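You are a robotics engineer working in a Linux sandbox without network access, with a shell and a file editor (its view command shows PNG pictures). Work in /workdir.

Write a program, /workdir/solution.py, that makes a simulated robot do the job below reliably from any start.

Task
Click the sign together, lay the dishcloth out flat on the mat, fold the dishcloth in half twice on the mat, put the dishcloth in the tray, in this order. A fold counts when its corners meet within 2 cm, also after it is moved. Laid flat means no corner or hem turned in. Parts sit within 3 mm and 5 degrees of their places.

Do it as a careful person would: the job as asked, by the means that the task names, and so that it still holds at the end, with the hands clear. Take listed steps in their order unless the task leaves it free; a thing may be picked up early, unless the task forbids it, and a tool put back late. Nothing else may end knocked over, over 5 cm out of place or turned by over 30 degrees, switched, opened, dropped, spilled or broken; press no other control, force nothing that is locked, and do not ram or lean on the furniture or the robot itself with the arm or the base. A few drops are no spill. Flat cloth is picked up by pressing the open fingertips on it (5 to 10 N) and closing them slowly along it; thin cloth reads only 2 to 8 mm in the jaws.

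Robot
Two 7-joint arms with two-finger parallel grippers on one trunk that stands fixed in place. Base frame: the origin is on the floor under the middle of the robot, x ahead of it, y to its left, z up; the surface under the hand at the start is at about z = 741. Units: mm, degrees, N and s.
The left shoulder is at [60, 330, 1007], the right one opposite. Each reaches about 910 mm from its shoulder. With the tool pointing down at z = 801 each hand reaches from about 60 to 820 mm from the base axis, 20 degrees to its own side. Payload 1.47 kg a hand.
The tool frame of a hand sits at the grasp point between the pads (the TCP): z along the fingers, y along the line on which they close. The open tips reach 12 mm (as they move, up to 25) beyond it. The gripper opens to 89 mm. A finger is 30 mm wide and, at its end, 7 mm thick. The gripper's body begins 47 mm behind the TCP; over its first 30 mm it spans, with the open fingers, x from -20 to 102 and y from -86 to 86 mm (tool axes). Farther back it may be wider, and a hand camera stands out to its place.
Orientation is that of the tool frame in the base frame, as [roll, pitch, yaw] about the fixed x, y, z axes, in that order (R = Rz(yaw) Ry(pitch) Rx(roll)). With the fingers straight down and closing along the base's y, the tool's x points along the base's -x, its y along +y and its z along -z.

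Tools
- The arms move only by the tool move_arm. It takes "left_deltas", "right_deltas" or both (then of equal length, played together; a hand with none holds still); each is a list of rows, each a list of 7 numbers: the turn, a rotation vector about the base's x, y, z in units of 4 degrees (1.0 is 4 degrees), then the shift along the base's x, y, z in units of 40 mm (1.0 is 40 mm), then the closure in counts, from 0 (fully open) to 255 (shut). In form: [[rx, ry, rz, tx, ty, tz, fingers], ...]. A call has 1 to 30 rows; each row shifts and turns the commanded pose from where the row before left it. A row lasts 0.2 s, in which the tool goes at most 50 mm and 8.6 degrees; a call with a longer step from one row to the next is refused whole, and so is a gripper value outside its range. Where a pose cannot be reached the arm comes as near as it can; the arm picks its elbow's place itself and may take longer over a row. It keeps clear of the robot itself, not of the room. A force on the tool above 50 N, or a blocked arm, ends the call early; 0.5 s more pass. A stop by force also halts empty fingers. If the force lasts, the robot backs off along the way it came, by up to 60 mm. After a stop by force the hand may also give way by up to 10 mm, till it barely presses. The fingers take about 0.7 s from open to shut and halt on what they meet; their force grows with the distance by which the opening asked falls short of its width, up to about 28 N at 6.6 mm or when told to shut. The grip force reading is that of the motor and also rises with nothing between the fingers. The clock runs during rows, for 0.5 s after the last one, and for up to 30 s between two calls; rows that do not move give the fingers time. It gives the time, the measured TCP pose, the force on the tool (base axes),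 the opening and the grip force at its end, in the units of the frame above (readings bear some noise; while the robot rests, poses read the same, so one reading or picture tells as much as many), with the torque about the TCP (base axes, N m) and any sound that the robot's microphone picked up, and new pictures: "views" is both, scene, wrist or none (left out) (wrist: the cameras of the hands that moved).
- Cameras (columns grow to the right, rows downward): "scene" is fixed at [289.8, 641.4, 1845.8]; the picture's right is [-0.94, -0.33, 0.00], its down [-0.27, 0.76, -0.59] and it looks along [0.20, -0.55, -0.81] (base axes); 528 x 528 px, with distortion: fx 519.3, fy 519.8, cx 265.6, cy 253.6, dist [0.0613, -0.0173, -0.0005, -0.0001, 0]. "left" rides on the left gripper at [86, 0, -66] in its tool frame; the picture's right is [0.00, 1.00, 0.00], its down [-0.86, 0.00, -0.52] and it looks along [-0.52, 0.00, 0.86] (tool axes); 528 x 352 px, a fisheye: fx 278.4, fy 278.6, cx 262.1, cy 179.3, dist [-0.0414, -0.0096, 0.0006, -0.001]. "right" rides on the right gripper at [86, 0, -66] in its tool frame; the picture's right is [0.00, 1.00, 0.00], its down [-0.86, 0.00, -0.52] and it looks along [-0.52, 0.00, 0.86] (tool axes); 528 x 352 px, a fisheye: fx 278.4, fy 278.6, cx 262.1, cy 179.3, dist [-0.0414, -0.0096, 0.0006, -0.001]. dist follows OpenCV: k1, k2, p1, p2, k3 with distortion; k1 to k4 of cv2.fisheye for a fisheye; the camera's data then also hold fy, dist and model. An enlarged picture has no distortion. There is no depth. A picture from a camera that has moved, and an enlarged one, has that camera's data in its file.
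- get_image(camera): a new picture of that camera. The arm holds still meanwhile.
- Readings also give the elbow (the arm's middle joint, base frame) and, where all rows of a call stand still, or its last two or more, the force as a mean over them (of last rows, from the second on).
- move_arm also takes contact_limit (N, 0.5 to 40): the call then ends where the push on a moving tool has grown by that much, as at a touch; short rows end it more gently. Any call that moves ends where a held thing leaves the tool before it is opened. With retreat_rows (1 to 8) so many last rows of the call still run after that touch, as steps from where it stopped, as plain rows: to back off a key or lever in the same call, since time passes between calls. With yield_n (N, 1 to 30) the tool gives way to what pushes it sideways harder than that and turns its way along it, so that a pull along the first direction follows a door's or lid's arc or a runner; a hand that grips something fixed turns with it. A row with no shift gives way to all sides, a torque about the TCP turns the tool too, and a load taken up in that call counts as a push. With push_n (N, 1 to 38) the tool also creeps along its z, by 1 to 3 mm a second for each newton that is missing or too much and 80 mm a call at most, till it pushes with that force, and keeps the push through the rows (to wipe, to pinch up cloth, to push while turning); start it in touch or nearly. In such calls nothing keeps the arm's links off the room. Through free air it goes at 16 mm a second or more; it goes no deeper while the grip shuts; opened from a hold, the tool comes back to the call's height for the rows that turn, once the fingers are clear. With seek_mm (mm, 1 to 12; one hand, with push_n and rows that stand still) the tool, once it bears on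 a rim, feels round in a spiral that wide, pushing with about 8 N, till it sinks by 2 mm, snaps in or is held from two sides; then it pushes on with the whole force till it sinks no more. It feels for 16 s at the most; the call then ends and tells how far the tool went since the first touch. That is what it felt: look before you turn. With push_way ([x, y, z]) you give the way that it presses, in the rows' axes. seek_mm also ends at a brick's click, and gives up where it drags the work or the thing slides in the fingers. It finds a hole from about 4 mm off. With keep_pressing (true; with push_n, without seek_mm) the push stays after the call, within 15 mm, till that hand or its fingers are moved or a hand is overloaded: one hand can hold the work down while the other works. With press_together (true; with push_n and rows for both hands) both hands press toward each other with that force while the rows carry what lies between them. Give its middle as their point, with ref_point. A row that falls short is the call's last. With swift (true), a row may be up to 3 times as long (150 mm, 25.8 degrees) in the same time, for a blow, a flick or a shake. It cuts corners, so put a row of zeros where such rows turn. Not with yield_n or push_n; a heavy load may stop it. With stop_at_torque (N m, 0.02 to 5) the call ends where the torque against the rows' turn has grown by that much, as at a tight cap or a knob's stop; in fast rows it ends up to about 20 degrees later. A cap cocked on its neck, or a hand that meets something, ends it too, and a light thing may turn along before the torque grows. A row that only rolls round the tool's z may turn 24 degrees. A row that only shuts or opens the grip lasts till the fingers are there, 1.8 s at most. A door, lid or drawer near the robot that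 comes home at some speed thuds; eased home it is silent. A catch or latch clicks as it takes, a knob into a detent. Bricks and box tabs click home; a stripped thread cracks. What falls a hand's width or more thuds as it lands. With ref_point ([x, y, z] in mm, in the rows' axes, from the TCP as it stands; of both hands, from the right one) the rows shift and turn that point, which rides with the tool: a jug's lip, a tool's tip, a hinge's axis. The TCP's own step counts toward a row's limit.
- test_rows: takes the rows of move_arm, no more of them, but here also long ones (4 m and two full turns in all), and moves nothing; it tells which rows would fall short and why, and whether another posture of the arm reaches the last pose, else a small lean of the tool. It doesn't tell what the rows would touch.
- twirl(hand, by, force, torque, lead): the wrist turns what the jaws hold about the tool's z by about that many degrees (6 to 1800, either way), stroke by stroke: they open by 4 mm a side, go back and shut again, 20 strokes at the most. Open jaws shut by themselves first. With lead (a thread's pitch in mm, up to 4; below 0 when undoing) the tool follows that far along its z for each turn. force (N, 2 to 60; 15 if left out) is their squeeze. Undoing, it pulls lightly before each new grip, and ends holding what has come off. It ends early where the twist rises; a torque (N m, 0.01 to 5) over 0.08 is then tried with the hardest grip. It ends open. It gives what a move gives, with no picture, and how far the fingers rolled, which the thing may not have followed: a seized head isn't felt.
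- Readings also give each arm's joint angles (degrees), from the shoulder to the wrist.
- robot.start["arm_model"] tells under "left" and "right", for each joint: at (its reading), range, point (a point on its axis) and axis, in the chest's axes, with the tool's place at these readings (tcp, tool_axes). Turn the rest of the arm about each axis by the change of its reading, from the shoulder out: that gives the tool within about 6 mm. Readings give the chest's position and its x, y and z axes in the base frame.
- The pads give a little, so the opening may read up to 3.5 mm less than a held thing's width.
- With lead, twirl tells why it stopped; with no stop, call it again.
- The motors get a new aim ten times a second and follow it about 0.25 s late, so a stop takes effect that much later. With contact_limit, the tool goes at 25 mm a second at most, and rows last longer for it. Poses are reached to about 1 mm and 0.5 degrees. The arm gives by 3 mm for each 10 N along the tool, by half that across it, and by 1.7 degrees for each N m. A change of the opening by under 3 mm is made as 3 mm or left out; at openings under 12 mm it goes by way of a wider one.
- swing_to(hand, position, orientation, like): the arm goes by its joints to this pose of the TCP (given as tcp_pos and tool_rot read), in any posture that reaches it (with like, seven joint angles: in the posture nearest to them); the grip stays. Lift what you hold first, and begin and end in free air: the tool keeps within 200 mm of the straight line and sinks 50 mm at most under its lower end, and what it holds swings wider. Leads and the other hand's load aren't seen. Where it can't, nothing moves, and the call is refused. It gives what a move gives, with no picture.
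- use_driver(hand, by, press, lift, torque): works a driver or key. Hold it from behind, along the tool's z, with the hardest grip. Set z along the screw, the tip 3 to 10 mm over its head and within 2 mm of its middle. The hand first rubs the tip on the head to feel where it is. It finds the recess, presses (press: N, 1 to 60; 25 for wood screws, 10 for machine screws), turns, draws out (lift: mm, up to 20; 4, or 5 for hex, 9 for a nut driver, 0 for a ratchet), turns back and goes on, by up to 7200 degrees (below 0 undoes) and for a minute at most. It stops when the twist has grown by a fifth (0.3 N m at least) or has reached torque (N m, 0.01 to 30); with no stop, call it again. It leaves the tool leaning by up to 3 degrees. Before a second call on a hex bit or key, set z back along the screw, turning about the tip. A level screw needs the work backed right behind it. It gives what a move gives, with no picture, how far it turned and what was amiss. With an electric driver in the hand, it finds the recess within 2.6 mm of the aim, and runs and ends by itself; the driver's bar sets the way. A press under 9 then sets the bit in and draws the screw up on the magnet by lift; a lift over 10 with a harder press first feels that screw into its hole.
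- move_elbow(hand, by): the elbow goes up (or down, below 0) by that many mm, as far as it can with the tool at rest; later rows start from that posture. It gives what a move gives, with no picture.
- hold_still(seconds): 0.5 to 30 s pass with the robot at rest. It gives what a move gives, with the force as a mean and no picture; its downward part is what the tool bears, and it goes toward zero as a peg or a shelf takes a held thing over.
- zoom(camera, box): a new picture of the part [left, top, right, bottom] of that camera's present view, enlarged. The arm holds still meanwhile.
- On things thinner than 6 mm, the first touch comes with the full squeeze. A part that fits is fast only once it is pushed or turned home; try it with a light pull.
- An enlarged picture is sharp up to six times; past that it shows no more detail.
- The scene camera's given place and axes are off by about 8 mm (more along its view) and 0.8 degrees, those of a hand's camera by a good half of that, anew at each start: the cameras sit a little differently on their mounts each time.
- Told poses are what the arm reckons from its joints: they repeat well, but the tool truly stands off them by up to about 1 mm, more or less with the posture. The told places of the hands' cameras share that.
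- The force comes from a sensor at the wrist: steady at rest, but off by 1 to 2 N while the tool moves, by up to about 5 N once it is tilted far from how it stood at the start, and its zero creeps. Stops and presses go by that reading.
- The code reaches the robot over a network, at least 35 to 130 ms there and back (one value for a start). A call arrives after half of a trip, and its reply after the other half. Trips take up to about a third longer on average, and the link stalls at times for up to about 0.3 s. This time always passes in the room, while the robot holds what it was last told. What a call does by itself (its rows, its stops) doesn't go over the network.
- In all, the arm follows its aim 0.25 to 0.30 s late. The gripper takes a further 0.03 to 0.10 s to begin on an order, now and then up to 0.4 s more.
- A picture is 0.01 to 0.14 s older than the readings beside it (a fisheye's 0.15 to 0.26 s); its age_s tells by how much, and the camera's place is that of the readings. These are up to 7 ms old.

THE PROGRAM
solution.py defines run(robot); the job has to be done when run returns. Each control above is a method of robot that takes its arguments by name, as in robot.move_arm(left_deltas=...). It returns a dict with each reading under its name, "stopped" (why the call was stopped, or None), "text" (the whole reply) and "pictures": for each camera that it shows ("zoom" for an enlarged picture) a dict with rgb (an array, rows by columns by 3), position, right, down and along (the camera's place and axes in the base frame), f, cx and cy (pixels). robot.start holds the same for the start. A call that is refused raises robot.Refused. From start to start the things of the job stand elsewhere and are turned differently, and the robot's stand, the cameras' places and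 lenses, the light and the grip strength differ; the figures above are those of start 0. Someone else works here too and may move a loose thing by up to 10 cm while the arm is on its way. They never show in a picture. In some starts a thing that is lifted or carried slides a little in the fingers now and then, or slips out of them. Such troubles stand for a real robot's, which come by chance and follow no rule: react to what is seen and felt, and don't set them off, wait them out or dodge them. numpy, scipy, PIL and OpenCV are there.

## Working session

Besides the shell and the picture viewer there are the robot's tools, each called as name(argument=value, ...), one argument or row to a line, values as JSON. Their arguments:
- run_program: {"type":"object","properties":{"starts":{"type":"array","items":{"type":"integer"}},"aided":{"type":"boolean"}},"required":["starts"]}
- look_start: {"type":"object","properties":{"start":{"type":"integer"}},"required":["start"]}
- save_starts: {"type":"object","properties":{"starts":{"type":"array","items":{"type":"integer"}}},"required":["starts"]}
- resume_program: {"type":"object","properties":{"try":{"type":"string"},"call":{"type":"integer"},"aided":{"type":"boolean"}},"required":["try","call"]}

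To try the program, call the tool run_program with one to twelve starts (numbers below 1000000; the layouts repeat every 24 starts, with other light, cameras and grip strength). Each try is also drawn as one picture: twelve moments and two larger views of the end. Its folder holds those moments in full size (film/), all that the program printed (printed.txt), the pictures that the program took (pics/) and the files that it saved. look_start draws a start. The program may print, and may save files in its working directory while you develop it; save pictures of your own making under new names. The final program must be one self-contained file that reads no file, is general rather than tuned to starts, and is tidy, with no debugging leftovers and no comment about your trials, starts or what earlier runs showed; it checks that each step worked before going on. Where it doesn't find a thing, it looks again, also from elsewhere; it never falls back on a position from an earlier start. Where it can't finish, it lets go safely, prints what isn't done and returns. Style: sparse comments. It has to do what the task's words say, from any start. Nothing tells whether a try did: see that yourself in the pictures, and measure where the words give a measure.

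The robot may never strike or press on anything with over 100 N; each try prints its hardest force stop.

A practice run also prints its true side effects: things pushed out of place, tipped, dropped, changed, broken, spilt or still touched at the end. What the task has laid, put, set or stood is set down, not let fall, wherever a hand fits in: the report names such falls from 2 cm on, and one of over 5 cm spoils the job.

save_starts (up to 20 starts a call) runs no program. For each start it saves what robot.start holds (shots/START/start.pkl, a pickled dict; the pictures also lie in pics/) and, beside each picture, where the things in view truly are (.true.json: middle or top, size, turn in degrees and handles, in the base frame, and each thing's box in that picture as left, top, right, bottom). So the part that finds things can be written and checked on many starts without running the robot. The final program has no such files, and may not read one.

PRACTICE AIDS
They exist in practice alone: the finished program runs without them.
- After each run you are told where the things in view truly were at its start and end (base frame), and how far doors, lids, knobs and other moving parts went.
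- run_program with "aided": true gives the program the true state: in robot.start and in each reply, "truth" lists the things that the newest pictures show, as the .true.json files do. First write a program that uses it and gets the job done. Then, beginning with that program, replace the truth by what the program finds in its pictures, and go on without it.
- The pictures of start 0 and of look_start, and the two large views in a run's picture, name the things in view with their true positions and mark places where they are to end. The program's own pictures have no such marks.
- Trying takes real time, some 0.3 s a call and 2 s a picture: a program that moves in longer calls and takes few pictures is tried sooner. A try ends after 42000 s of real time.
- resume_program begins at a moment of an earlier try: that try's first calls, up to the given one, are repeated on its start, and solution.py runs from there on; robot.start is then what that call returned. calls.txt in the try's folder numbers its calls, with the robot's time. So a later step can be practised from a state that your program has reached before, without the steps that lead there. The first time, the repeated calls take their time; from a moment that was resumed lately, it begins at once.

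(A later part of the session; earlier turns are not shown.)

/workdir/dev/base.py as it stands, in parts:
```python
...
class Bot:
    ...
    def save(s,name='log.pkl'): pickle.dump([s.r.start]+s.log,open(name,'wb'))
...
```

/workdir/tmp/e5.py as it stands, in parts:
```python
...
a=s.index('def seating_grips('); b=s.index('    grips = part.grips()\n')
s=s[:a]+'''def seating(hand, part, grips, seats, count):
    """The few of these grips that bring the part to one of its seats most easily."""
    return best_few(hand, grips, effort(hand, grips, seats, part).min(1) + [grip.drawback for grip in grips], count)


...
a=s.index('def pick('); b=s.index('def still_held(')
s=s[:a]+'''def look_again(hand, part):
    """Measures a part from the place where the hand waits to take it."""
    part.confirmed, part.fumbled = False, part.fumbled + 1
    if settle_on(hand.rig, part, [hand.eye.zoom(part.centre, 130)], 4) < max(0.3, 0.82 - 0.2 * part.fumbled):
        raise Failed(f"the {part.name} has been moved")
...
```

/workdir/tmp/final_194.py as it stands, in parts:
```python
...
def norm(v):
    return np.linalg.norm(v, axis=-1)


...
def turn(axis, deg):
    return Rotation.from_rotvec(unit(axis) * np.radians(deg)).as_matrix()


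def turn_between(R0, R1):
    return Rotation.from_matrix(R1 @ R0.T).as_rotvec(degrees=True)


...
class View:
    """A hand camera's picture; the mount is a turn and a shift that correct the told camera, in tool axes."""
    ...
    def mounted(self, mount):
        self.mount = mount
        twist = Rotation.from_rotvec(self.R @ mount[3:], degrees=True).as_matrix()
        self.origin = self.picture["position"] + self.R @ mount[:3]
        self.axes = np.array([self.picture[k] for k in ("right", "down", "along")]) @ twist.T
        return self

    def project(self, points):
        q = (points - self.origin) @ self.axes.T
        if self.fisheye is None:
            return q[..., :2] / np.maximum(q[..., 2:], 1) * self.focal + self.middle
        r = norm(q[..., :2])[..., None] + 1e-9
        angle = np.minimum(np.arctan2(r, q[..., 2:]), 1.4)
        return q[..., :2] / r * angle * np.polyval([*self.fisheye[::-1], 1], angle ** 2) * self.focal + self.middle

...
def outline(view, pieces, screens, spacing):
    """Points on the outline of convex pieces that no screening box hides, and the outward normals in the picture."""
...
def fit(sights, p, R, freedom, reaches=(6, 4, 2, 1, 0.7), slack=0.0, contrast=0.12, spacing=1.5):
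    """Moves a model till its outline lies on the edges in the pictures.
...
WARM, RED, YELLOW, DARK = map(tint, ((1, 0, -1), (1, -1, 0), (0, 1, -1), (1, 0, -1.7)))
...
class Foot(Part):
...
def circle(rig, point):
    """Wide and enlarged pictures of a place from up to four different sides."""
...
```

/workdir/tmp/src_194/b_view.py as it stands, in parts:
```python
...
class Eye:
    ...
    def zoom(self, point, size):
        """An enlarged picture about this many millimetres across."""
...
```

```bash
cd /workdir; cat src/b_view.py src/c_fit.py; ls runs/194_start271 runs/194_start271/pics | head -80
```

```text
# ---------------------------------------------------------------- cameras

class View:
    """A hand camera's picture; the mount is a turn and a shift that correct the told camera, in tool axes."""

    def __init__(self, picture, p, R, width, mount=np.zeros(6)):
        self.picture, self.p, self.R, self.width = picture, p, R, float(width)
        self.rgb = picture["rgb"].astype(np.float32)
        self.size = np.array(self.rgb.shape[1::-1])
        self.focal = np.array([picture["f"], picture.get("fy", picture["f"])])
        self.middle = np.array([picture["cx"], picture["cy"]])
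        self.fisheye = picture["dist"] if picture.get("model") == "fisheye" else None
        self.mounted(mount)

    def mounted(self, mount):
        self.mount = mount
        twist = Rotation.from_rotvec(self.R @ mount[3:], degrees=True).as_matrix()
        self.origin = self.picture["position"] + self.R @ mount[:3]
        self.axes = np.array([self.picture[k] for k in ("right", "down", "along")]) @ twist.T
        return self

    def project(self, points):
        q = (points - self.origin) @ self.axes.T
        if self.fisheye is None:
            return q[..., :2] / np.maximum(q[..., 2:], 1) * self.focal + self.middle
        r = norm(q[..., :2])[..., None] + 1e-9
        angle = np.minimum(np.arctan2(r, q[..., 2:]), 1.4)
        return q[..., :2] / r * angle * np.polyval([*self.fisheye[::-1], 1], angle ** 2) * self.focal + self.middle

    def rays(self, pixels):
        q = (np.asarray(pixels, float) - self.middle) / self.focal
        if self.fisheye is None:
            return unit(np.concatenate([q, np.ones_like(q[..., :1])], -1)) @ self.axes
        angle = r = norm(q)[..., None] + 1e-9
        for _ in range(6):
            angle = r / np.polyval([*self.fisheye[::-1], 1], angle ** 2)
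        return np.concatenate([q / r * np.sin(angle), np.cos(angle)], -1) @ self.axes

    def onto(self, pixels, z):
        rays = self.rays(pixels)
        return self.origin + rays * (z - self.origin[2]) / np.minimum(rays[..., 2:], -1e-3)


class Eye:
    def __init__(self, hand):
        self.hand, self.mount, self.landmark = hand, np.zeros(6), None
        start = hand.rig.robot.start
        first = start["pictures"].get(hand.side) or hand.rig.call("get_image", camera=hand.side)["pictures"][hand.side]
        self.lens = View(first, hand.p, hand.R, hand.width)
        self.place = hand.R.T @ (first["position"] - hand.p)
        self.axis = hand.R.T @ first["along"]

    calibrated = property(lambda self: self.landmark is not None)

    def agreeing_with(self, other):
        """A copy that, as long as the hand rests, places things near the landmark where the other arm does."""
        twin, gap = copy.copy(self), at(other.landmark, TABLE) - self.landmark
        twin.mount = self.mount + np.r_[self.hand.R.T @ gap * (norm(gap) < 5), 0, 0, 0]
        return twin

    def view(self, picture):
        return View(picture, self.hand.p, self.hand.R, self.hand.width, self.mount)

    def wide(self):
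        self.hand.rig.settle()
        return self.view(self.hand.rig.call("get_image", camera=self.hand.side)["pictures"][self.hand.side])

    def zoom(self, point, size):
        """An enlarged picture about this many millimetres across."""
        hand, lens = self.hand, self.lens.mounted(self.mount)
        hand.rig.settle()
        point = lens.p + lens.R @ hand.R.T @ (point - hand.p)
        half = np.clip(np.arctan(size / 2 / norm(point - lens.origin)) * lens.focal[0], 30, lens.size[1] / 2 - 1)
        middle = np.clip(lens.project(point), half, lens.size - half)
        box = [int(v) for v in (*(middle - half), *(middle + half))]
        return self.view(hand.rig.call("zoom", camera=hand.side, box=box)["pictures"]["zoom"])

    def pose(self, point, R, distance, pitch=0.0):
        """Where the TCP has to be to see the point at this distance, so many degrees above the picture's middle."""
        return point - R @ (turn(Y, pitch) @ self.axis * distance + self.place)

    def vantages(self, point, azimuths, tilts, distances, pitch=12.0, alone=False):
        """Reachable, clear poses (p, R, q, strain) from which the point is seen."""
        hand = self.hand
        poses = [(self.pose(point, tool(azimuth, tilt), distance, pitch), tool(azimuth, tilt))
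                 for azimuth in azimuths for tilt in tilts for distance in distances]
        q, strain = hand.chain.postures(*map(np.array, zip(*poses)))
        clear = hand.room(q, 89, alone=alone) > 12
        return [(*pose, q[i], strain[i]) for i, pose in enumerate(poses) if clear[i] and strain[i] < 9]


# ---------------------------------------------------------------- outlines

def block(x, y, z):
    return np.array(list(itertools.product(x, y, z)), float)


def barrel(rings, x=0.0):
    """A convex body of revolution about z, from (radius, height) pairs."""
    return np.array([(x + r * cos(a), r * sin(a), z) for r, z in rings for a in range(0, 360, 15)])


def fingers(width):
    w, t = width / 2, tip(width)
    pieces = (block((-15, 15), (w, w + 7), (t - 40, t)), block((-10, 10), (w + 7, w + 14), (t - 40, t - 13)),
              block((-18, 18), (w - 1, w + 21), (t - 52, t - 33)), block((-19, 19), (max(w - 8, 2), w + 34), (t - 66, t - 50)),
              block((-20, 20), (max(w - 22, 0), w + 52), (t - 90, t - 62)))
    return [piece * (1, side, 1) for piece in pieces for side in (1, -1)]


PALM = [block((-52, 38), (-52, 52), (-260, -46)), block((30, 110), (-20, 20), (-125, -60))]


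def placed(pieces, p, R):
    return [piece @ R.T + p for piece in pieces]


def stencil(view, pieces, margin=0.0):
    """The pixels that convex pieces cover, grown by a margin in pixels."""
    mask = np.zeros(view.rgb.shape[:2], np.uint8)
    for piece in pieces:
        ahead = piece[(piece - view.origin) @ view.axes[2] > 5]
        if len(ahead):
            hull = cv2.convexHull(np.clip(view.project(ahead) * 8, -30000, 30000).round().astype(np.int32))
            cv2.fillConvexPoly(mask, hull, 1, shift=3)
    return cv2.distanceTransform(1 - mask, cv2.DIST_L2, 3) <= margin


def own_hand(view, margin):
    return stencil(view, placed(fingers(view.width), view.p, view.R), margin)


def sample(image, pixels):
    pixels = np.asarray(pixels, np.float32)
    flat = pixels.reshape(len(pixels), -1, 2)
    values = cv2.remap(image.astype(np.float32), flat, None, cv2.INTER_LINEAR, borderMode=cv2.BORDER_REPLICATE)
    return values.reshape(pixels.shape[:-1] + image.shape[2:])


def outline(view, pieces, screens, spacing):
    """Points on the outline of convex pieces that no screening box hides, and the outward normals in the picture."""
    flat = [view.project(piece).astype(np.float32) for piece in pieces]
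    orders = [cv2.convexHull(corners, returnPoints=False)[:, 0] for corners in flat]
    points, normals = [], []
    for i, (piece, order) in enumerate(zip(pieces, orders)):
        for a, b in zip(order, np.roll(order, -1)):
            n = int(norm(piece[b] - piece[a]) / spacing + 0.6)
            along = flat[i][b] - flat[i][a]
            if n == 0 or norm(along) < 1.5:
                continue
            normal = unit([along[1], -along[0]])
            line = piece[a] + (piece[b] - piece[a]) * (ramp(n) - 0.5 / n)[:, None]
            for point, outside in zip(line, (view.project(line) + 2 * normal).tolist()):
                if all(j == i or cv2.pointPolygonTest(flat[j][orders[j]], outside, False) < 0 for j in range(len(pieces))):
                    points.append(point)
                    normals.append(normal)
    points, normals = np.reshape(points, (-1, 3)), np.reshape(normals, (-1, 2))
    pixels = view.project(points)
    shown = ((pixels > 3) & (pixels < view.size - 4)).all(1)
    for box in screens:
        shown &= ~box.hides(view.origin, points, 1.5)
    return points[shown], normals[shown]


def edges(likeness, pixels, normals, reach):
    """Offset and height of the steepest fall in likeness along each normal; with several kinds of likeness any counts."""
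    t = np.arange(-int(reach) - 4, int(reach) + 5)
    across = normals[:, None, None, ::-1] * (1, -1) * np.array([-2, 0, 2])[:, None]
    profile = sample(likeness, pixels[:, None, None] + normals[:, None, None] * t[:, None, None] + across).mean(2)
    fall = (profile[:, :-6] + 2 * profile[:, 1:-5] + 2 * profile[:, 2:-4]
            - 2 * profile[:, 4:-2] - 2 * profile[:, 5:-1] - profile[:, 6:]) / 5
    fall, t = fall if likeness.ndim == 2 else norm(np.maximum(fall, 0)), t[3:-3]
    best = 1 + (fall * (1 - 0.3 * (t / t[-1]) ** 2))[:, 1:-1].argmax(1)
    a, b, c = (fall[np.arange(len(best)), best + k] for k in (-1, 0, 1))
    return t[best] + np.clip((a - c) / (2 * np.minimum(a - 2 * b + c, -1e-6)), -1, 1), b


def fit(sights, p, R, freedom, reaches=(6, 4, 2, 1, 0.7), slack=0.0, contrast=0.12, spacing=1.5):
    """Moves a model till its outline lies on the edges in the pictures.

    A sight is (view, likeness, screens, pieces); freedom is how far the model may be expected to shift and turn
    along its own axes, slack how far true edges may lie off it. Returns the pose and the share of the outline that an edge confirms.
    """
    freedom, state, support = np.array(freedom, float), np.zeros(6), 0.0

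    def pose(v):
        return p + R @ (v[:3] * freedom[:3]), R @ Rotation.from_rotvec(v[3:] * freedom[3:], degrees=True).as_matrix()

    for reach in reaches:
        p1, R1 = pose(state)
        found, heights = [], []
        for view, likeness, screens, pieces in sights:
            points, normals = outline(view, placed(pieces, p1, R1), screens, spacing)
            if len(points):
                scale = view.focal[0] / norm(points - view.origin)
                offsets, height = edges(likeness, view.project(points), normals, max(2, (reach + slack) * scale.mean()))
                found.append((view, (points - p1) @ R1, view.project(points) + normals * offsets[:, None], normals / scale[:, None]))
                heights.append(height)
        if sum(map(len, heights)) < 12:
            return p1, R1, 0.0
        heights = np.concatenate(heights)
        weights = np.clip(heights / contrast - 0.5, 0, 1)

        def misses(v):
            p2, R2 = pose(v)
            return np.concatenate([((view.project(local @ R2.T + p2) - target) * normal).sum(1) for view, local, target, normal in found])

        for _ in range(4):
            miss = misses(state)
            J = np.stack([(misses(state + 1e-3 * d) - miss) / 1e-3 for d in np.eye(6)], 1)
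            weight = weights / (1 + (miss / (0.3 * reach + 2 * slack)) ** 2) ** 2 / (0.6 * reach) ** 2
            state = state - np.linalg.solve(J.T @ (J * weight[:, None]) + np.eye(6), J.T @ (weight * miss) + state)
        if reach >= 1:
            support = np.mean((np.abs(misses(state)) < reach + slack) & (heights > contrast))
    return *pose(state), support
runs/194_start271:
calls.txt
film
film.png
pics
printed.txt
solution.py

runs/194_start271/pics:
000_left.json
000_left.png
000_right.json
000_right.png
000_scene.json
000_scene.png
006_left.json
006_left.png
009_left.json
009_left.png
013_left.json
013_left.png
020_right.json
020_right.png
024_right.json
024_right.png
027_right.json
027_right.png
032_left.json
032_left.png
033_zoom.json
033_zoom.png
037_zoom.json
037_zoom.png
040_zoom.json
040_zoom.png
045_zoom.json
045_zoom.png
049_zoom.json
049_zoom.png
057_zoom.json
057_zoom.png
065_zoom.json
065_zoom.png
069_zoom.json
069_zoom.png
074_left.json
074_left.png
077_left.json
077_left.png
081_left.json
081_left.png
087_right.json
087_right.png
091_right.json
091_right.png
094_right.json
094_right.png
099_left.json
099_left.png
100_zoom.json
100_zoom.png
104_zoom.json
104_zoom.png
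107_zoom.json
107_zoom.png
112_zoom.json
112_zoom.png
115_zoom.json
115_zoom.png
121_zoom.json
121_zoom.png
128_zoom.json
128_zoom.png
131_zoom.json
131_zoom.png
136_left.json
136_left.png
139_left.json
139_left.png
142_left.json
```

```bash
cd /workdir; cat src/d_parts.py
```

```text
# ---------------------------------------------------------------- the parts of the sign

def tint(weights):
    """A likeness made of weighted sums of the logarithms of red, green and blue."""
    return lambda view: np.log(cv2.GaussianBlur(view.rgb, (0, 0), 0.7) + 4) @ np.float32(weights)


def gleam(view):
    """Steel differs from the ground in hue and is lighter than its own shadow; its highlights are cut off."""
    light = tint((0.4, 0.3, 0.3))(view)
    ground = np.log(cv2.medianBlur(np.uint8(view.rgb @ (0.4, 0.3, 0.3)), 151) + 4.0)
    return np.dstack([HUE(view), 0.95 * np.minimum(light - ground, 0.12)])


Grip = collections.namedtuple("Grip", "take hold width firm drawback back", defaults=[Z])
WARM, RED, YELLOW, DARK = map(tint, ((1, 0, -1), (1, -1, 0), (0, 1, -1), (1, 0, -1.7)))
SOOTY = tint(((1, 3.5), (0, -3.5), (-1.7, 0)))
HUE = tint(np.kron(((1.5, 0.75), (0, -1.5), (-1.5, 0.75)), (1, -1)))
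ANY = tint(np.kron(((0.3, 1, 0.5), (0.3, 0, -1), (0.3, -1, 0.5)), (1, -1)))


class Part:
    """Its own x runs along it and its z points up in the finished sign; the origin is in the middle of its underside."""

    solid, handles, spins = [], [], (0, 180)
    travel, resists, takes, slack, leeway = 11, 6, 37, 0, (2.2, 2.5, 3, 6)
    shade, levels, core, lies, raised, facing = "black", (0.4,), 1, [(np.eye(3), 0)], 0, 0
    lettering = ()

    def __init__(self, p, R):
        self.holder, self.host, self.local = None, None, (np.array(p, float), R)
        self.confirmed, self.touches_cloth, self.fallen, self.fumbled, self.missed = False, False, False, 0, 0

    @property
    def pose(self):
        carrier = self.holder or self.host
        return self.local if carrier is None else (carrier.p + carrier.R @ self.local[0], carrier.R @ self.local[1])

    def place(self, p, R, holder=None, host=None):
        self.holder, self.host = holder, host
        carrier = holder or host
        self.local = (p, R) if carrier is None else (carrier.R.T @ (p - carrier.p), carrier.R.T @ R)

    p = property(lambda self: self.pose[0])
    R = property(lambda self: self.pose[1])
    height = property(lambda self: max(piece[:, 2].max() for piece in self.solid))
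    centre = property(lambda self: self.p + self.R[:, 2] * self.height / 2)
    crown = height
    upright = property(lambda self: self.R[2, 2] > 0.8)
    name = property(lambda self: type(self).__name__.lower())

    def stands_on(self, other):
        return self is other or (self.host is not None and self.host.stands_on(other))

    def sits_in(self, p, R):
        """Whether a push from above is all that it needs to take on this upright pose."""
        return (np.abs([*((self.p - p) @ R), np.degrees(np.arccos(min(1, self.R[2, 2])))]) < self.leeway).all()

    def pieces(self):
        return placed(self.solid, *self.pose)

    def boxes(self):
        return boxed(self.solid, *self.pose)

    def balls(self):
        balls = np.vstack([balls_in(piece.min(0) - 1, piece.max(0) + 1, 6) for piece in self.solid])
        return np.c_[balls[:, :3] @ self.local[1].T + self.local[0], balls[:, 3]]

    def marrow(self):
        """Points well inside it, in its own frame and about its centre."""
        boxes = boxed(self.solid, -Z * self.height / 2, np.eye(3))
        return np.vstack([Box(box.centre, box.R, np.maximum(1.4 * box.half, 2 * box.half - 5)).lattice()[::5] for box in boxes])

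    def look(self):
        """The pieces whose outline shows in a picture, and the likeness that shows it."""
        return self.solid, DARK

    def guesses(self):
        """The poses that a rough sighting leaves open."""
        return [(self.p + shift * np.cross(Z, self.R[:, 0]), self.R) for shift in (0, 5, -5)]

    def read(self, view):
        """The outline of a toppled part leaves open where its top is; the lettering settles that."""
        side = unit(view.origin - self.centre) @ self.R[:, 1]
        if self.lettering and self.R[2, 2] < 0.95 and abs(side) > 0.4:
            band = block(range(-18, 19), (np.sign(side) * self.solid[0][:, 1].max(),), self.lettering)
            bands = np.array([band, band * (1, 1, -1) + Z * self.height])
            lettered, blank = sample(self.look()[1](view), view.project(bands @ self.R.T + self.p)).std(1)
            if lettered < blank:
                self.place(2 * self.centre - self.p, self.R @ turn(Y, 180))

    def rests(self, spot):
        """Poses in which it can be put aside."""
        return [(spot, turn(Z, yaw)) for yaw in range(0, 360, 30)]

    def shifts(self, spot):
        """Poses in which a toppled part lies with its top toward the robot, so that a hand can stand it up."""
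        spins = [turn(Z, yaw - bearing(self.R[:, 2])) for yaw in range(135, 226, 15) if abs(self.R[2, 2]) < 0.5]
        return [(at(spot, self.centre[2] + 1) + spin @ (self.p - self.centre), spin @ self.R) for spin in spins]

    def stances(self):
        """The orientations that it may take on as the fingers close, each with its drawback."""
        return [(self.R, 0.0)]

    def leans(self):
        return range(-60, 61, 10)

    def grips(self):
        p, R = self.pose
        floor = min(piece[:, 2].min() for piece in self.pieces())
        grips = []
        for (middle, size, firm), (stance, drawback), axis in itertools.product(self.handles, self.stances(), range(3)):
            width = size[axis]
            if abs(stance[2, axis]) > 0.75 or width > 80:
                continue
            for y, lean in itertools.product((stance[:, axis], -stance[:, axis]), self.leans()):
                z = turn(y, lean) @ unit(y * y[2] - Z)
                axes = np.stack([np.cross(y, z), y, z], 1)
                tips = p + stance @ middle + 10 * z
                lowest = tips[2] - 15 * abs(axes[2, 0]) - (width / 2 + 12) * abs(y[2])
                tcp = tips + Z * max(0, floor + 1.3 - lowest) - tip(width) * z
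                reaching_under = self.name == "post" and not self.upright and abs(lean) > 40
                awkward = drawback + (width > 40) + 2 * (not firm) + (lean / 45) ** 2 * (self.name != "post") + 12 * reaching_under
                grips.append(Grip((R.T @ (tcp - p), R.T @ axes), (stance.T @ (tcp - p), stance.T @ axes),
                                  width, firm and width < 40, awkward, -z if reaching_under else Z))
        return grips


class Foot(Part):
    solid = [block((-55, 55), (-27.5, 27.5), (0, 14)), *(barrel([(4.4, 14), (4.4, 25)], x) for x in (-32, 32))]
    face = np.vstack([block((d - 55, 55 - d), (d - 27.5, 27.5 - d), (z,)) for d, z in ((0.25, 11.3), (0.9, 13), (3, 14))])

    def look(self):
        return [self.face], WARM


class Post(Part):
    """Polished: only what faces up shows, for the rest mirrors the table."""

    solid = [barrel([(9, 0), (9, 60)]), barrel([(4.4, 60), (4.4, 68.5), (3, 71)])]
    handles = [((0, 0, 35), (18, 18, 71), True), ((0, 0, 14), (18, 18, 99), False), ((0, 0, 52), (18, 18, 99), False)]
    spins, shade, levels, core, lies = range(0, 360, 20), "steel", (0.8,), (0.85, 0.65, 1), [(turn(Y, 90), 0), (np.eye(3), 0.3)]
    slack, leeway = property(lambda self: 0 if self.upright else 0.6), (4, 4, 14, 6)

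    def look(self):
        if self.upright:
            return self.solid, ANY
        up = self.R[2]
        side = unit(np.cross(up, Z))
        arc = [s * side * across + up * height for across, height in ((7.4, 3), (6.4, 6.4), (3.4, 8.3)) for s in (1, -1)]
        return [np.array([q * scale + Z * z for q in arc for z in ends]) for scale, ends in ((1, (0, 60)), (0.55, (60, 70.5)))], gleam

    def guesses(self):
        ways = [self.R] if self.upright else [self.R, self.R @ turn(Y, 180)]
        return [(self.centre - R[:, 2] * back, R) for R in ways for back in ((35.5,) if self.upright else (18, 27, 36, 45))]

    def rests(self, spot):
        return [(spot + Z * 9 - heading(yaw) * 35, turn(Z, yaw) @ turn(Y, 90)) for yaw in range(0, 360, 30)]

    def stances(self):
        if self.upright:
            return [(self.R @ turn(Z, spin), 0.0) for spin in range(0, 90, 15)]
        lying = turn(Z, bearing(self.R[:, 2])) @ turn(Y, np.degrees(np.arccos(self.R[2, 2])))
        return [(lying @ turn(Z, spin), (spin / 9) ** 2) for spin in (-14, -7, 0, 7, 14)]

    def leans(self):
        return (-70, -55, 55, 70) if self.upright else (-58, -45, -35, -20, 0, 20, 35, 45, 58)


class Frame(Part):
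    solid = [block((-46.7, 46.7), (-9.8, 9.8), (0, 17)), *(block((38 * s, 47 * s), (-4.4, 4.4), (17, 55.5)) for s in (1, -1))]
    handles = [((0, 0, 8.5), (94, 20, 17), True), *(((x, 0, 42), (9, 99, 99), False) for x in (42.5, -42.5))]
    crown, levels, lies = 17, (0.28, 0.6), [(np.eye(3), 0), (turn(X, 90), 0.15)]

    def look(self):
        return self.solid, DARK if self.holder or self.host or self.R[2, 2] > 0.9 else SOOTY


class Card(Part):
    solid, travel, resists, takes = [block((-42, 42), (-0.8, 0.8), (0, 60))], 39, 22, 10
    handles, lettering = [((0, 0, 49), (84, 2, 99), True)], range(5, 14)
    shade, levels, lies, raised, facing = "yellow", (0.3, 0.6, 0.9), [(np.eye(3), 0), (turn(X, 90), 0.15)], 8, 0.5
    flat = property(lambda self: abs(self.R[2, 1]) > 0.99)
    in_block = property(lambda self: self.R[2, 2] > 0.98 and not (self.holder or self.host))

    def look(self):
        return [block((-42, 42), (-0.7, 0.7), (13 * self.in_block, 60))], YELLOW

    def rests(self, spot):
        return []

    def stances(self):
        if not self.in_block:
            return [(self.R, 0.0)]
        return [(turn(Z, bearing(self.R[:, 0])) @ turn(X, lean), (lean / 4) ** 2) for lean in (-6, -3, 0, 3, 6)]


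class Clip(Part):
    solid, travel, resists, takes, leeway = [block((-34.8, 34.8), (-5.9, 5.9), (0, 29.7))], 10, 9.5, 29, (2.5, 4, 8, 10)
    handles, lettering = [((0, 0, 18), (70, 12, 99), True), ((0, 0, 15), (99, 99, 30), False)], range(21, 26)
    shade, levels, lies = "red", (0.5, 0.9), [(np.eye(3), 0), (turn(X, 90), 0.15)]

    def look(self):
        return self.solid, RED


def neighbours(rig, part):
    return [box for other in rig.parts if other is not part for box in other.boxes()] + rig.fixtures.get("block", []) + rig.fixtures["tray"]


def screens(rig, part):
    """What may stand between a camera and this part."""
    return neighbours(rig, part) + [box for hand in rig.hands for box in boxed(fingers(hand.width) + PALM, hand.p, hand.R)]


def measure(rig, part, views, shift, twist, reaches=(8, 5, 3, 2, 1, 0.6), axes=np.eye(3)):
    """Fits the part and all on it to the pictures; it may shift and twist by about so much along the given axes."""
    (p, R), pivot, sights = part.pose, part.centre, []
    for member in (other for other in rig.parts if other.stands_on(part)):
        pieces, likeness = member.look()
        local = [(piece - pivot) @ axes for piece in placed(pieces, *member.pose)]
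        sights += [(view, likeness(view), screens(rig, member), local) for view in views]
    p1, R1, support = fit(sights, pivot, axes, np.maximum([*shift, *twist], 0.01), reaches, part.slack)
    if support > 0.35:
        part.place(p1 + R1 @ axes.T @ (p - pivot), R1 @ axes.T @ R, part.holder, part.host)
    return support


def calibrate(hand, foot):
    """Finds how the camera really sits on the hand, from views of the foot's top."""
    eye, p, R = hand.eye, at(foot.p, TABLE), foot.R
    hand.other.park()
    spots = eye.vantages(p, hand.outward(p) + np.arange(-90, 91, 30), (15, 35, 55), (215, 260))
    chosen = sorted(spots, key=lambda spot: spot[3])[:1]
    for _ in range(min(6, len(spots) - 1)):
        chosen.append(max(spots, key=lambda spot: min(norm(turn_between(spot[1], other[1])) for other in chosen) - spot[3]))
    seen = []
    for spot in sorted(chosen, key=lambda spot: spot[2][6]):
        hand.go(*spot[:3])
        view = eye.zoom(p, 165)
        p1, R1, support = fit([(view, WARM(view), screens(hand.rig, foot), [foot.face])], p, R,
                              (8, 8, 8, 2, 2, 3), (16, 12, 8, 5, 3, 2, 1, 0.6, 0.4), spacing=2)
        if support > 0.6:
            seen.append((view, view.project(foot.face @ R1.T + p1)))
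    if len(seen) < 4:
        raise Failed("the foot is not where it was seen")

    def misses(v):
        face = foot.face @ (turn(Z, v[9]) @ R).T + p + v[6:9]
        return np.ravel([(view.mounted(v[:6]).project(face) - corners) * norm(p - view.origin) / view.focal[0]
                         for view, corners in seen])

    v = least_squares(lambda v: np.r_[misses(v) / 0.4, v[:3] / 4, v[3:6] / 0.4, v[8] / 0.5], np.zeros(10), loss="soft_l1").x
    if misses(v).std() > 0.8:
        raise Failed("the views of the foot do not agree")
    eye.mount, eye.landmark = v[:6], p + v[6:9]
    foot.place(at(eye.landmark, TABLE), turn(Z, v[9]) @ R)
```

```bash
cd /workdir; rm -f tmp/a.png; python3 - <<'P'
from PIL import Image
import glob
rows=[]
for s in (271,274):
    fs=sorted(glob.glob(f'runs/194_start{s}/pics/*zoom.png'))[:8]
    rows.append(fs)
W=250
im=Image.new('RGB',(W*8,W*2))
for r,fs in enumerate(rows):
    for c,f in enumerate(fs):
        im.paste(Image.open(f).resize((W,W)),(c*W,r*W))
im.save('tmp/a.png')
P
```

```text
(no output)
```

View /workdir/tmp/a.png

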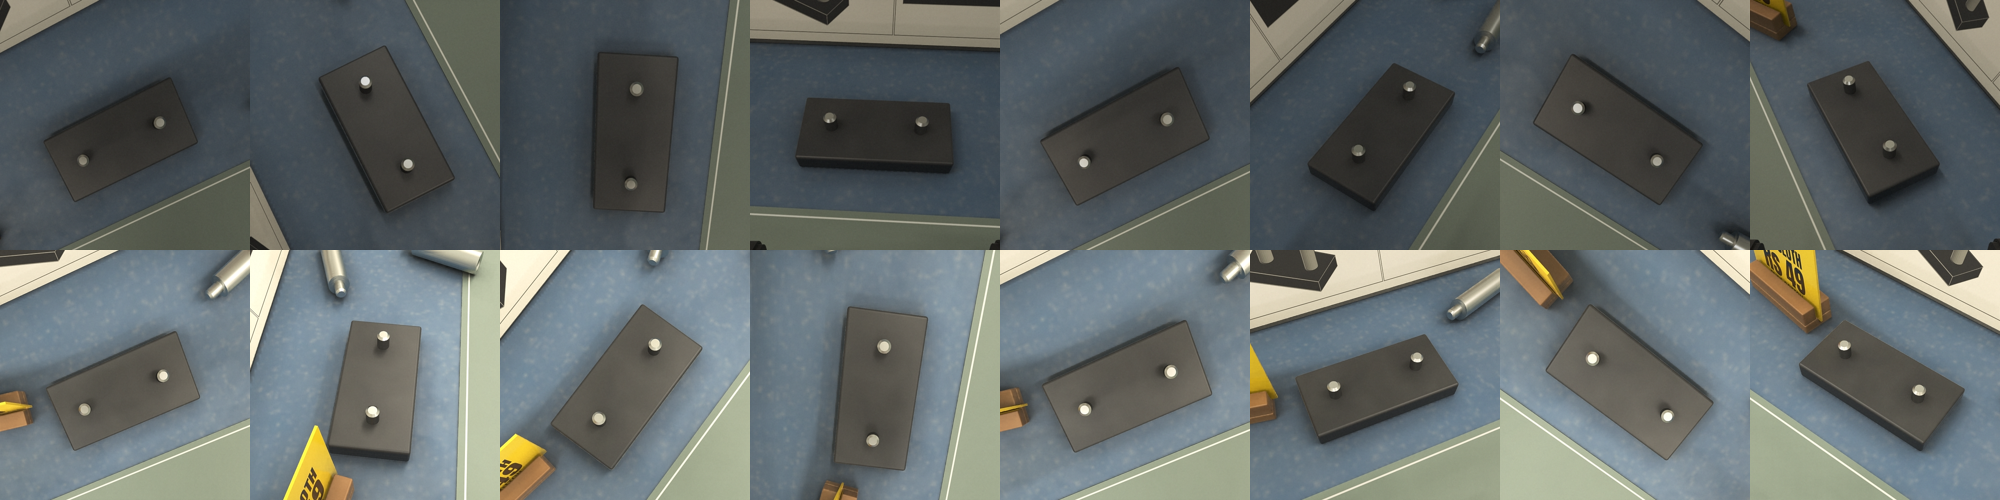

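```bash
cd /workdir; cat runs/194_start271/pics/037_zoom.json; echo; cat runs/194_start271/pics/032_left.json; echo; sed -n 30,42p runs/194_start271/calls.txt | cut -c1-400; ls tmp/*.py | tr '\n' ' '; cat src/dbg.py | head -80
```

```text
{"position": [651.8, 108.0, 989.8], "right": [-0.8917, 0.4527, -0.001], "down": [0.4519, 0.8897, -0.0642], "along": [-0.0281, -0.0577, -0.998], "f": 736.8, "cx": 262.5, "cy": 449.7, "age_s": 0.177}
{"position": [619.5, 52.1, 1002.1], "right": [-0.4399, -0.8981, -0.0057], "down": [-0.8817, 0.4307, 0.1927], "along": [-0.1707, 0.0898, -0.9812], "f": 278.4, "cx": 262.1, "cy": 179.3, "fy": 278.6, "dist": [-0.0414, -0.0096, 0.0006, -0.001], "model": "fisheye", "age_s": 0.151}
30 54.8 s hold_still
31 54.9 s zoom
32 56.5 s swing_to
33 58.0 s hold_still
34 58.1 s zoom
35 60.0 s swing_to
36 61.8 s swing_to
37 63.2 s hold_still
38 63.3 s zoom
39 65.9 s swing_to
40 67.2 s hold_still
41 67.3 s zoom
42 69.2 s swing_to
tmp/ba.py tmp/bake.py tmp/bias.py tmp/big.py tmp/c2.py tmp/c3.py tmp/c4.py tmp/c5.py tmp/c6.py tmp/c7.py tmp/c8.py tmp/cal.py tmp/clipstat.py tmp/coll.py tmp/design.py tmp/dims.py tmp/e1.py tmp/e2.py tmp/e3.py tmp/e4.py tmp/e5.py tmp/e6.py tmp/e7.py tmp/ed.py tmp/final_144.py tmp/final_161.py tmp/final_165.py tmp/final_178.py tmp/final_194.py tmp/final_pre.py tmp/fish.py tmp/flat.py tmp/fv.py tmp/i_fold_book.py tmp/judge.py tmp/lib.py tmp/mont.py tmp/new_si.py tmp/off.py tmp/p.py tmp/p1.py tmp/p147.py tmp/p147b.py tmp/p148.py tmp/p2.py tmp/p3.py tmp/pinchstat.py tmp/pool.py tmp/rect.py tmp/rect2.py tmp/sol_prev.py tmp/sp.py tmp/strip.py tmp/summ.py tmp/t.py tmp/t132.py tmp/t139.py tmp/t2.py tmp/t242.py tmp/t3.py tmp/t4.py tmp/t5.py tmp/t81.py tmp/t_146.py tmp/t_9293.py tmp/t_book.py tmp/t_cal.py tmp/t_cal2.py tmp/t_cal3.py tmp/t_cal4.py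 tmp/t_cal5.py tmp/t_cal6.py tmp/t_cal7.py tmp/t_cart.py tmp/t_dbg.py tmp/t_drop.py tmp/t_ex.py tmp/t_ex2.py tmp/t_f2.py tmp/t_f2b.py tmp/t_fA.py tmp/t_fB.py tmp/t_ho.py tmp/t_hunt0.py tmp/t_hunt1.py tmp/t_letter.py tmp/t_mc.py tmp/t_mesh.py tmp/t_odd.py tmp/t_out.py tmp/t_p170.py tmp/t_p171.py tmp/t_pm.py tmp/t_pm2.py tmp/t_route.py tmp/t_si.py tmp/t_side.py tmp/t_side2.py tmp/t_stuck.py tmp/t_stuck2.py tmp/t_sw.py tmp/t_swing.py tmp/t_swing2.py tmp/t_tips.py tmp/t_tr.py tmp/t_tr2.py tmp/t_tr3.py tmp/t_tray.py tmp/t_tray2.py tmp/t_up.py tmp/t_way.py tmp/tcov.py tmp/tdet.py tmp/thin.py tmp/tmat.py tmp/tplan.py tmp/tput.py tmp/trec.py tmp/tslide.py tmp/tsur.py tmp/wad.py tmp/z.py 
# ======== development only
import pickle, time
np.set_printoptions(precision=2, suppress=True, linewidth=200)
LOG = []; CAP=1300; VERBOSE=False
_call = Rig.call
def _logged(self, control, **a):
    if len(LOG)>CAP: raise Hopeless("call cap")
    r = _call(self, control, **a); LOG.append(r)
    if r.get('stopped') and 'contact_limit' not in a and 'left the tool' not in r['stopped']:
        dbg2('STOP', r['stopped'][:150], *[(s[0], r[s+'_tcp_pos'], r[s+'_tool_rot'], r[s+'_ft_force'], r[s+'_wrist_torque'], np.round(r[s+'_joint angles']).tolist()) for s in ('left','right')])
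    return r
Rig.call = _logged
def show(h, tag=''):
    r = h.rig.reading; s = h.side
    extra = ' / '.join(l for l in r['text'].split('\n') if l and not l.startswith(('left_', 'right_', 'chest', 'time', 'left joints', 'right joints')))
    print(tag, '#%d' % len(LOG), 't', r['time'], s[0], r[s + '_tcp_pos'], r[s + '_tool_rot'], 'F', r[s + '_ft_force'], 'T', r[s + '_wrist_torque'], 'w', r[s + '_gripper_width'], 'q', np.round(r[s + '_joint angles']).astype(int).tolist(), extra)
def truth(rig, name, say=True):
    for r in LOG[::-1] + [rig.robot.start]:
        t = [t for t in r.get('truth') or [] if t['name'] == name]
        if t:
            if say: print('  T', name, [(k.get('centre', k.get('top')), k.get('yaw'), k.get('tilt'), k.get('foot_top_z')) for k in t])
            return t
def dzoom(h, P, size):
    p, R = h.p, h.R
    Q = np.array([[0, 1, 0], [-.8567, 0, -.5158], [-.5158, 0, .8567]]) @ (R.T @ (P - p) - [86, 0, -66])
    r = np.hypot(Q[0], Q[1]) + 1e-9; th = np.arctan2(r, Q[2]); d = th * (1 - .0414 * th ** 2)
    u = 278 * d * Q[:2] / r + [264, 176]; hw = min(174, size / 2 / norm(Q) * 278); u = np.clip(u, hw, [528 - hw, 352 - hw])
    return h.rig.call('zoom', camera=h.side, box=[int(u[0] - hw), int(u[1] - hw), int(u[0] + hw), int(u[1] + hw)])['pictures']['zoom']
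def dlook(P, yaw, elev, dist):
    R = tool(yaw, 90 - elev + 31)
    return np.array(P) - R @ [-.5158, 0, .8567] * dist - R @ [86, 0, -66], R
def nextcfg():
    import fcntl; lock=open('/workdir/dev/lock','w'); fcntl.flock(lock,fcntl.LOCK_EX)
    L = open('/workdir/dev/cfgs.txt').read().strip().split('\n'); open('/workdir/dev/cfgs.txt', 'w').write('\n'.join(L[1:]) + '\n'); print('CFG', L[0]); return eval('dict(%s)' % L[0])
def true_part(t):
    cls={'sign foot':Foot,'sign post':Post,'card frame':Frame,'offer card':Card,'header clip':Clip}[t['name']]
    R=turn(Z,t['yaw'])
    if cls is Post and t['tilt']>45: R=R@turn(Y,90)
    if cls is Card: R=R@turn(X,-t['tilt'])
    q=cls(np.zeros(3),R); q.place(np.array(t['centre'],float)-R[:,2]*q.height/2,R)
    if cls in (Foot,Frame) and q.p[2]<745: q.place(at(q.p,TABLE),R)
    return q
def true_scene(rig,T):
    M=np.array(T['mat'][0]['top']); F=at(M+[225,100,0],740)
    rig.parts=[Foot(F,turn(Z,-90))]+[true_part(t) for n in ('sign post','card frame','offer card','header clip') for t in T[n]]
    c=T['offer card'][0]; rig.fixtures['block']=[Box(at(np.array(c['centre'])-heading(c['yaw']+90)*1.5,TABLE+10),turn(Z,c['yaw']),(76,28,20))]
    t=T['show tray'][0]; rig.tray=Box(at(t['top'],772),turn(Z,t['yaw']+90),(412,280,64)); rig.fixtures['tray']=walls(rig.tray)
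    t=T['leaflet'][0] if 'leaflet' in T else dict(centre=F+[185,30,0],yaw=-90)
    c=np.array(t['centre'],float); R=turn(Z,t['yaw'])
    rig.fixtures['leaflet']=[Box(at(c,873)+R@[0,s*46,0],R@turn(X,s*19),(420,10,282)) for s in (1,-1)]
    return M
_measure=measure; SHOTS=[]; KEEP=False; KEEP_HUNT=True; MUTE=None
def measure(rig,part,views,*a,**k):
    p0,R0=part.centre,part.R; before=part.pose; s=_measure(rig,part,views,*a,**k)
    if KEEP: pickle.dump(dict(name=part.name,before=before,after=part.pose,held=bool(part.holder),a=a,k=k,screens=[(b.centre,b.R,b.half*2) for b in screens(rig,part)],views=[({**v.picture,'rgb':cv2.imencode('.png',v.picture['rgb'])[1]},v.p,v.R,v.width,v.mount) for v in views]),open('m%03d.pkl'%len(SHOTS),'wb'))
    if MUTE is not None: MUTE.append(s)
    else: (dbg if s<.62 or norm(part.centre-p0)>3.5 else dbg2)('  meas m%d'%len(SHOTS),part.name,'sup %.2f'%s,part.centre.round(1),'d',(part.centre-p0).round(1),turn_between(R0,part.R).round(1))
    for v in views:
        im=(255*(v.rgb/255)**.7).astype(np.uint8); pts=np.vstack([outline(v,placed(m.look()[0],*m.pose),screens(rig,m),2)[0] for m in rig.parts if m.stands_on(part)])
        for u in v.project(pts): cv2.circle(im,tuple((u*8).round().astype(int).tolist()),11,(0,255,0),-1,shift=3)
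        cv2.putText(im,'%d %s %.2f'%(len(LOG),part.name,s),(5,30),0,1,(255,0,255),2); cv2.imwrite('m%03d.jpg'%len(SHOTS),im[...,::-1]); SHOTS.append(0)
    return s
def all_truth(rig):
    T={}
    for r in [rig.robot.start]+LOG:
        for t in r.get('truth') or []: T.setdefault(t['name'],{})[tuple(np.round(np.array(t.get('centre',t.get('top')))/30)) if 'post' in t['name'] else 0]=t
    return {k:list(v.values()) for k,v in T.items()}

def dbg2(*a): print('#%d'%len(LOG),*a,file=open('log.txt','a'))
def dbg(*a): dbg2(*a); QUIET or print('#%d'%len(LOG),*a)
QUIET=True
def _failed(self,*a):
    import traceback; dbg2('FAILED',*a,'<',' '.join(f.name for f in traceback.extract_stack()[-2:-7:-1])); Exception.__init__(self,*a)
Failed.__init__=_failed
_rec=recognise
def recognise(rig,part,eye):
    global MUTE
    MUTE=[]; ok=_rec(rig,part,eye); (dbg2 if ok else dbg)(' rec m%d'%len(SHOTS),part.name,ok,np.round(MUTE,2),part.centre.round()); MUTE=None
    return ok
```

```bash
cd /workdir; cat > tmp/t_cal8.py <<'P'
import sys,glob,json,importlib.util
import numpy as np, cv2
from PIL import Image
spec=importlib.util.spec_from_file_location('S','/workdir/tmp/final_194.py'); S=importlib.util.module_from_spec(spec); spec.loader.exec_module(S)
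from scipy.optimize import least_squares
np.set_printoptions(precision=2,suppress=True,linewidth=200)
C=np.array([[0,1,0],[-.8567,0,-.5158],[-.5158,0,.8567]])
def load(f):
    j=json.load(open(f.replace('.png','.json'))); pic={k:(np.array(v) if isinstance(v,list) else v) for k,v in j.items()}; pic['rgb']=np.array(Image.open(f).convert('RGB'))
    return pic
def view(f):
    pic=load(f); A=np.array([pic[k] for k in ('right','down','along')]); R=A.T@C
    return S.View(pic,pic['position']-R@[86,0,-66],R,89)
run=sys.argv[1]; p=np.array(eval(sys.argv[2]),float); R=S.turn(S.Z,-90)
fs=sorted(glob.glob(f'/workdir/runs/{run}/pics/*zoom.png'))[int(sys.argv[3]):int(sys.argv[4])]
foot=S.Foot(p,R); seen=[]; ims=[]
for f in fs:
    v=view(f)
    p1,R1,sup=S.fit([(v,S.WARM(v),[],[foot.face])],p,R,(8,8,8,2,2,3),(16,12,8,5,3,2,1,.6,.4),spacing=2)
    print(f[-12:],'sup %.2f'%sup,p1-p,S.turn_between(R,R1),'f',v.focal[0],v.middle,'cam',v.origin.round(),'along',v.axes[2])
    im=np.uint8(v.rgb).copy()
    for u in v.project(S.outline(v,[foot.face@R1.T+p1],[],2)[0]): cv2.circle(im,tuple((u*8).round().astype(int).tolist()),8,(0,255,0),-1,shift=3)
    ims.append(im)
    if sup>.6: seen.append((v,v.project(foot.face@R1.T+p1)))
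def misses(v):
    face=foot.face@(S.turn(S.Z,v[9])@R).T+p+v[6:9]
    return np.array([(w.mounted(v[:6]).project(face)-c)*S.norm(p-w.origin)/w.focal[0] for w,c in seen])
v=least_squares(lambda v:np.r_[misses(v).ravel()/.4,v[:3]/4,v[3:6]/.4,v[8]/.5],np.zeros(10),loss='soft_l1').x
m=misses(v); print(v,m.std()); 
for k in m: print(k.mean(0),k.std(0))
Image.fromarray(np.vstack([np.hstack(ims[:4]),np.hstack((ims+ims)[4:8])])).save('/workdir/tmp/a.png')
P
python3 tmp/t_cal8.py 194_start271 615,50,740 1 8;  python3 tmp/t_cal8.py 194_start274 715,50,740 1 8; python3 tmp/t_cal8.py 194_start275 665,150,740 1 8; ls runs/194_start274/pics/*.png | sed 's/.*\///' | tr '\n' ' '
```

```text
037_zoom.png sup 0.87 [-4.86 -6.42 -5.59] [ 0.01 -0.01 -0.13] f 736.8 [262.5 449.7] cam [652. 108. 990.] along [-0.03 -0.06 -1.  ]
040_zoom.png sup 0.96 [-0.33 -6.27 -6.56] [-0.32 -0.46 -0.16] f 736.8 [265.8 449.7] cam [ 621.   26. 1000.] along [-0.02  0.28 -0.96]
045_zoom.png sup 0.97 [ 7.11 -4.91 -0.23] [ 0.09 -0.02 -0.3 ] f 585.0 [267.1 424.9] cam [493.  38. 914.] along [ 0.41  0.02 -0.91]
049_zoom.png sup 0.95 [ 4.24 -4.61 -6.31] [-0.18 -0.54 -0.2 ] f 737.8 [265.8 446.7] cam [ 636.   36. 1000.] along [-0.24  0.12 -0.96]
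057_zoom.png sup 0.99 [  0.9  -10.52  -2.05] [ 0.1  -0.02 -0.33] f 737.8 [265.8 448.2] cam [537. 173. 951.] along [ 0.22 -0.34 -0.91]
065_zoom.png sup 0.99 [ 5.45  1.09 -5.56] [ 0.39 -0.84 -0.16] f 736.8 [265.8 449.7] cam [635.  54. 999.] along [-0.23 -0.15 -0.96]
069_zoom.png sup 1.00 [4.6  4.36 0.74] [ 0.28 -1.01 -0.34] f 585.9 [264.1 422. ] cam [563. -68. 914.] along [ 0.18  0.36 -0.91]
[-2.84 -4.13 -6.97 -0.32 -0.2  -0.85 -0.1  -0.92 -0.15  0.46] 1.1372495419450623
[-0.14 -0.56] [0.24 0.43]
[ 1.04 -0.01] [0.19 0.09]
[-2.66 -0.03] [0.42 0.16]
[0.12 0.06] [0.07 0.07]
[-2.97  0.13] [0.25 0.29]
[0.25 0.07] [0.22 0.08]
[0.52 0.28] [0.57 0.67]
042_zoom.png sup 0.98 [-2.32 -1.02 -3.47] [ 0.57 -0.16 -0.05] f 736.8 [269.1 450.1] cam [695. 200. 951.] along [ 0.05 -0.4  -0.92]
046_zoom.png sup 1.00 [-2.39 -1.4  -3.81] [ 0.62 -0.7   0.06] f 736.8 [269.1 450.1] cam [670. 106. 990.] along [ 0.04 -0.06 -1.  ]
049_zoom.png sup 0.93 [-2.74  1.23 -4.71] [-0.36 -0.86 -0.14] f 736.8 [269.1 450.1] cam [715.  30. 999.] along [-0.03  0.28 -0.96]
053_zoom.png sup 0.91 [-2.44 -1.95 -4.84] [-0.08 -0.88 -0.12] f 736.8 [265.8 449.7] cam [730.  41. 999.] along [-0.26  0.11 -0.96]
057_zoom.png sup 0.88 [ 0.21 -3.02 -4.56] [ 0.05  0.11 -0.09] f 585.9 [264.1 422. ] cam [596.  98. 914.] along [ 0.37 -0.16 -0.91]
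063_zoom.png sup 0.89 [ 0.52 -3.43 -4.87] [ 0.45 -0.48 -0.16] f 742.3 [264.2 448.9] cam [ 727.   60. 1000.] along [-0.22 -0.17 -0.96]
066_zoom.png sup 0.84 [ 3.4  -0.96 -5.11] [ 0.43 -0.27  0.06] f 737.8 [265.8 446.7] cam [589. -42. 951.] along [ 0.33  0.24 -0.91]
[ 3.4  -2.76 -3.75  0.01 -0.14 -0.03  0.1  -0.06 -0.11 -0.08] 0.1553511683108753
[ 0.23 -0.  ] [0.21 0.15]
[-0.13 -0.1 ] [0.19 0.15]
[-0.06  0.07] [0.04 0.1 ]
[-0.05  0.01] [0.08 0.06]
[ 0.09 -0.07] [0.07 0.05]
[-0.16 -0.02] [0.08 0.07]
[0.12 0.1 ] [0.1  0.06]
037_zoom.png sup 0.84 [ 0.88 -3.97 -0.94] [-0.03  0.05  0.2 ] f 736.8 [262.5 449.7] cam [688. 219. 990.] along [-0.02 -0.07 -1.  ]
040_zoom.png sup 0.91 [ 2.5  -2.7  -1.97] [-0.65 -0.29  0.19] f 736.8 [265.8 449.7] cam [672. 131. 999.] along [-0.07  0.27 -0.96]
048_zoom.png sup 0.93 [2.61 1.74 0.15] [0.15 0.2  0.36] f 585.9 [264.1 423.2] cam [545. 120. 914.] along [ 0.39  0.1  -0.92]
051_zoom.png sup 0.90 [ 3.35  0.38 -2.28] [-0.35 -0.4   0.21] f 736.8 [269.1 450.1] cam [ 686.  144. 1000.] along [-0.26  0.08 -0.96]
056_zoom.png sup 0.97 [ 3.49 -1.94 -0.22] [ 0.07 -0.16  0.31] f 736.8 [262.5 449.7] cam [562. 261. 950.] along [ 0.28 -0.29 -0.91]
063_zoom.png sup 0.96 [ 0.85  2.43 -2.22] [-0.01  0.2   0.18] f 738.3 [269.3 447. ] cam [ 682.  163. 1000.] along [-0.2  -0.19 -0.96]
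067_zoom.png sup 0.99 [-0.61  2.81 -0.57] [-0.07 -0.32  0.23] f 737.8 [265.8 446.7] cam [649.  82. 990.] along [ 0.02  0.07 -1.  ]
[-1.78  1.33 -2.3  -0.   -0.07 -0.25  0.13 -0.57 -0.31  0.45] 0.10448122400615904
[ 0. -0.] [0.05 0.02]
[ 0.08 -0.06] [0.06 0.05]
[ 0.01 -0.02] [0.08 0.08]
[0.11 0.13] [0.04 0.07]
[-0.22 -0.03] [0.06 0.04]
[-0.06 -0.05] [0.05 0.03]
[0.05 0.04] [0.07 0.1 ]
000_left.png 000_right.png 000_scene.png 006_left.png 009_left.png 013_left.png 021_right.png 025_right.png 028_right.png 035_left.png 036_zoom.png 042_zoom.png 046_zoom.png 049_zoom.png 053_zoom.png 057_zoom.png 063_zoom.png 066_zoom.png 073_zoom.png 077_zoom.png 080_zoom.png 084_zoom.png 087_zoom.png 093_zoom.png 097_zoom.png 104_left.png 108_left.png 111_left.png 117_right.png 121_right.png 124_right.png 130_left.png 131_zoom.png 137_zoom.png 140_zoom.png 143_zoom.png 147_zoom.png 150_zoom.png 156_zoom.png 159_zoom.png 165_left.png 168_left.png 171_left.png 176_right.png 179_right.png 182_right.png 188_left.png 189_zoom.png 195_zoom.png 198_zoom.png 201_zoom.png 204_zoom.png 208_zoom.png 213_zoom.png 216_zoom.png 
```

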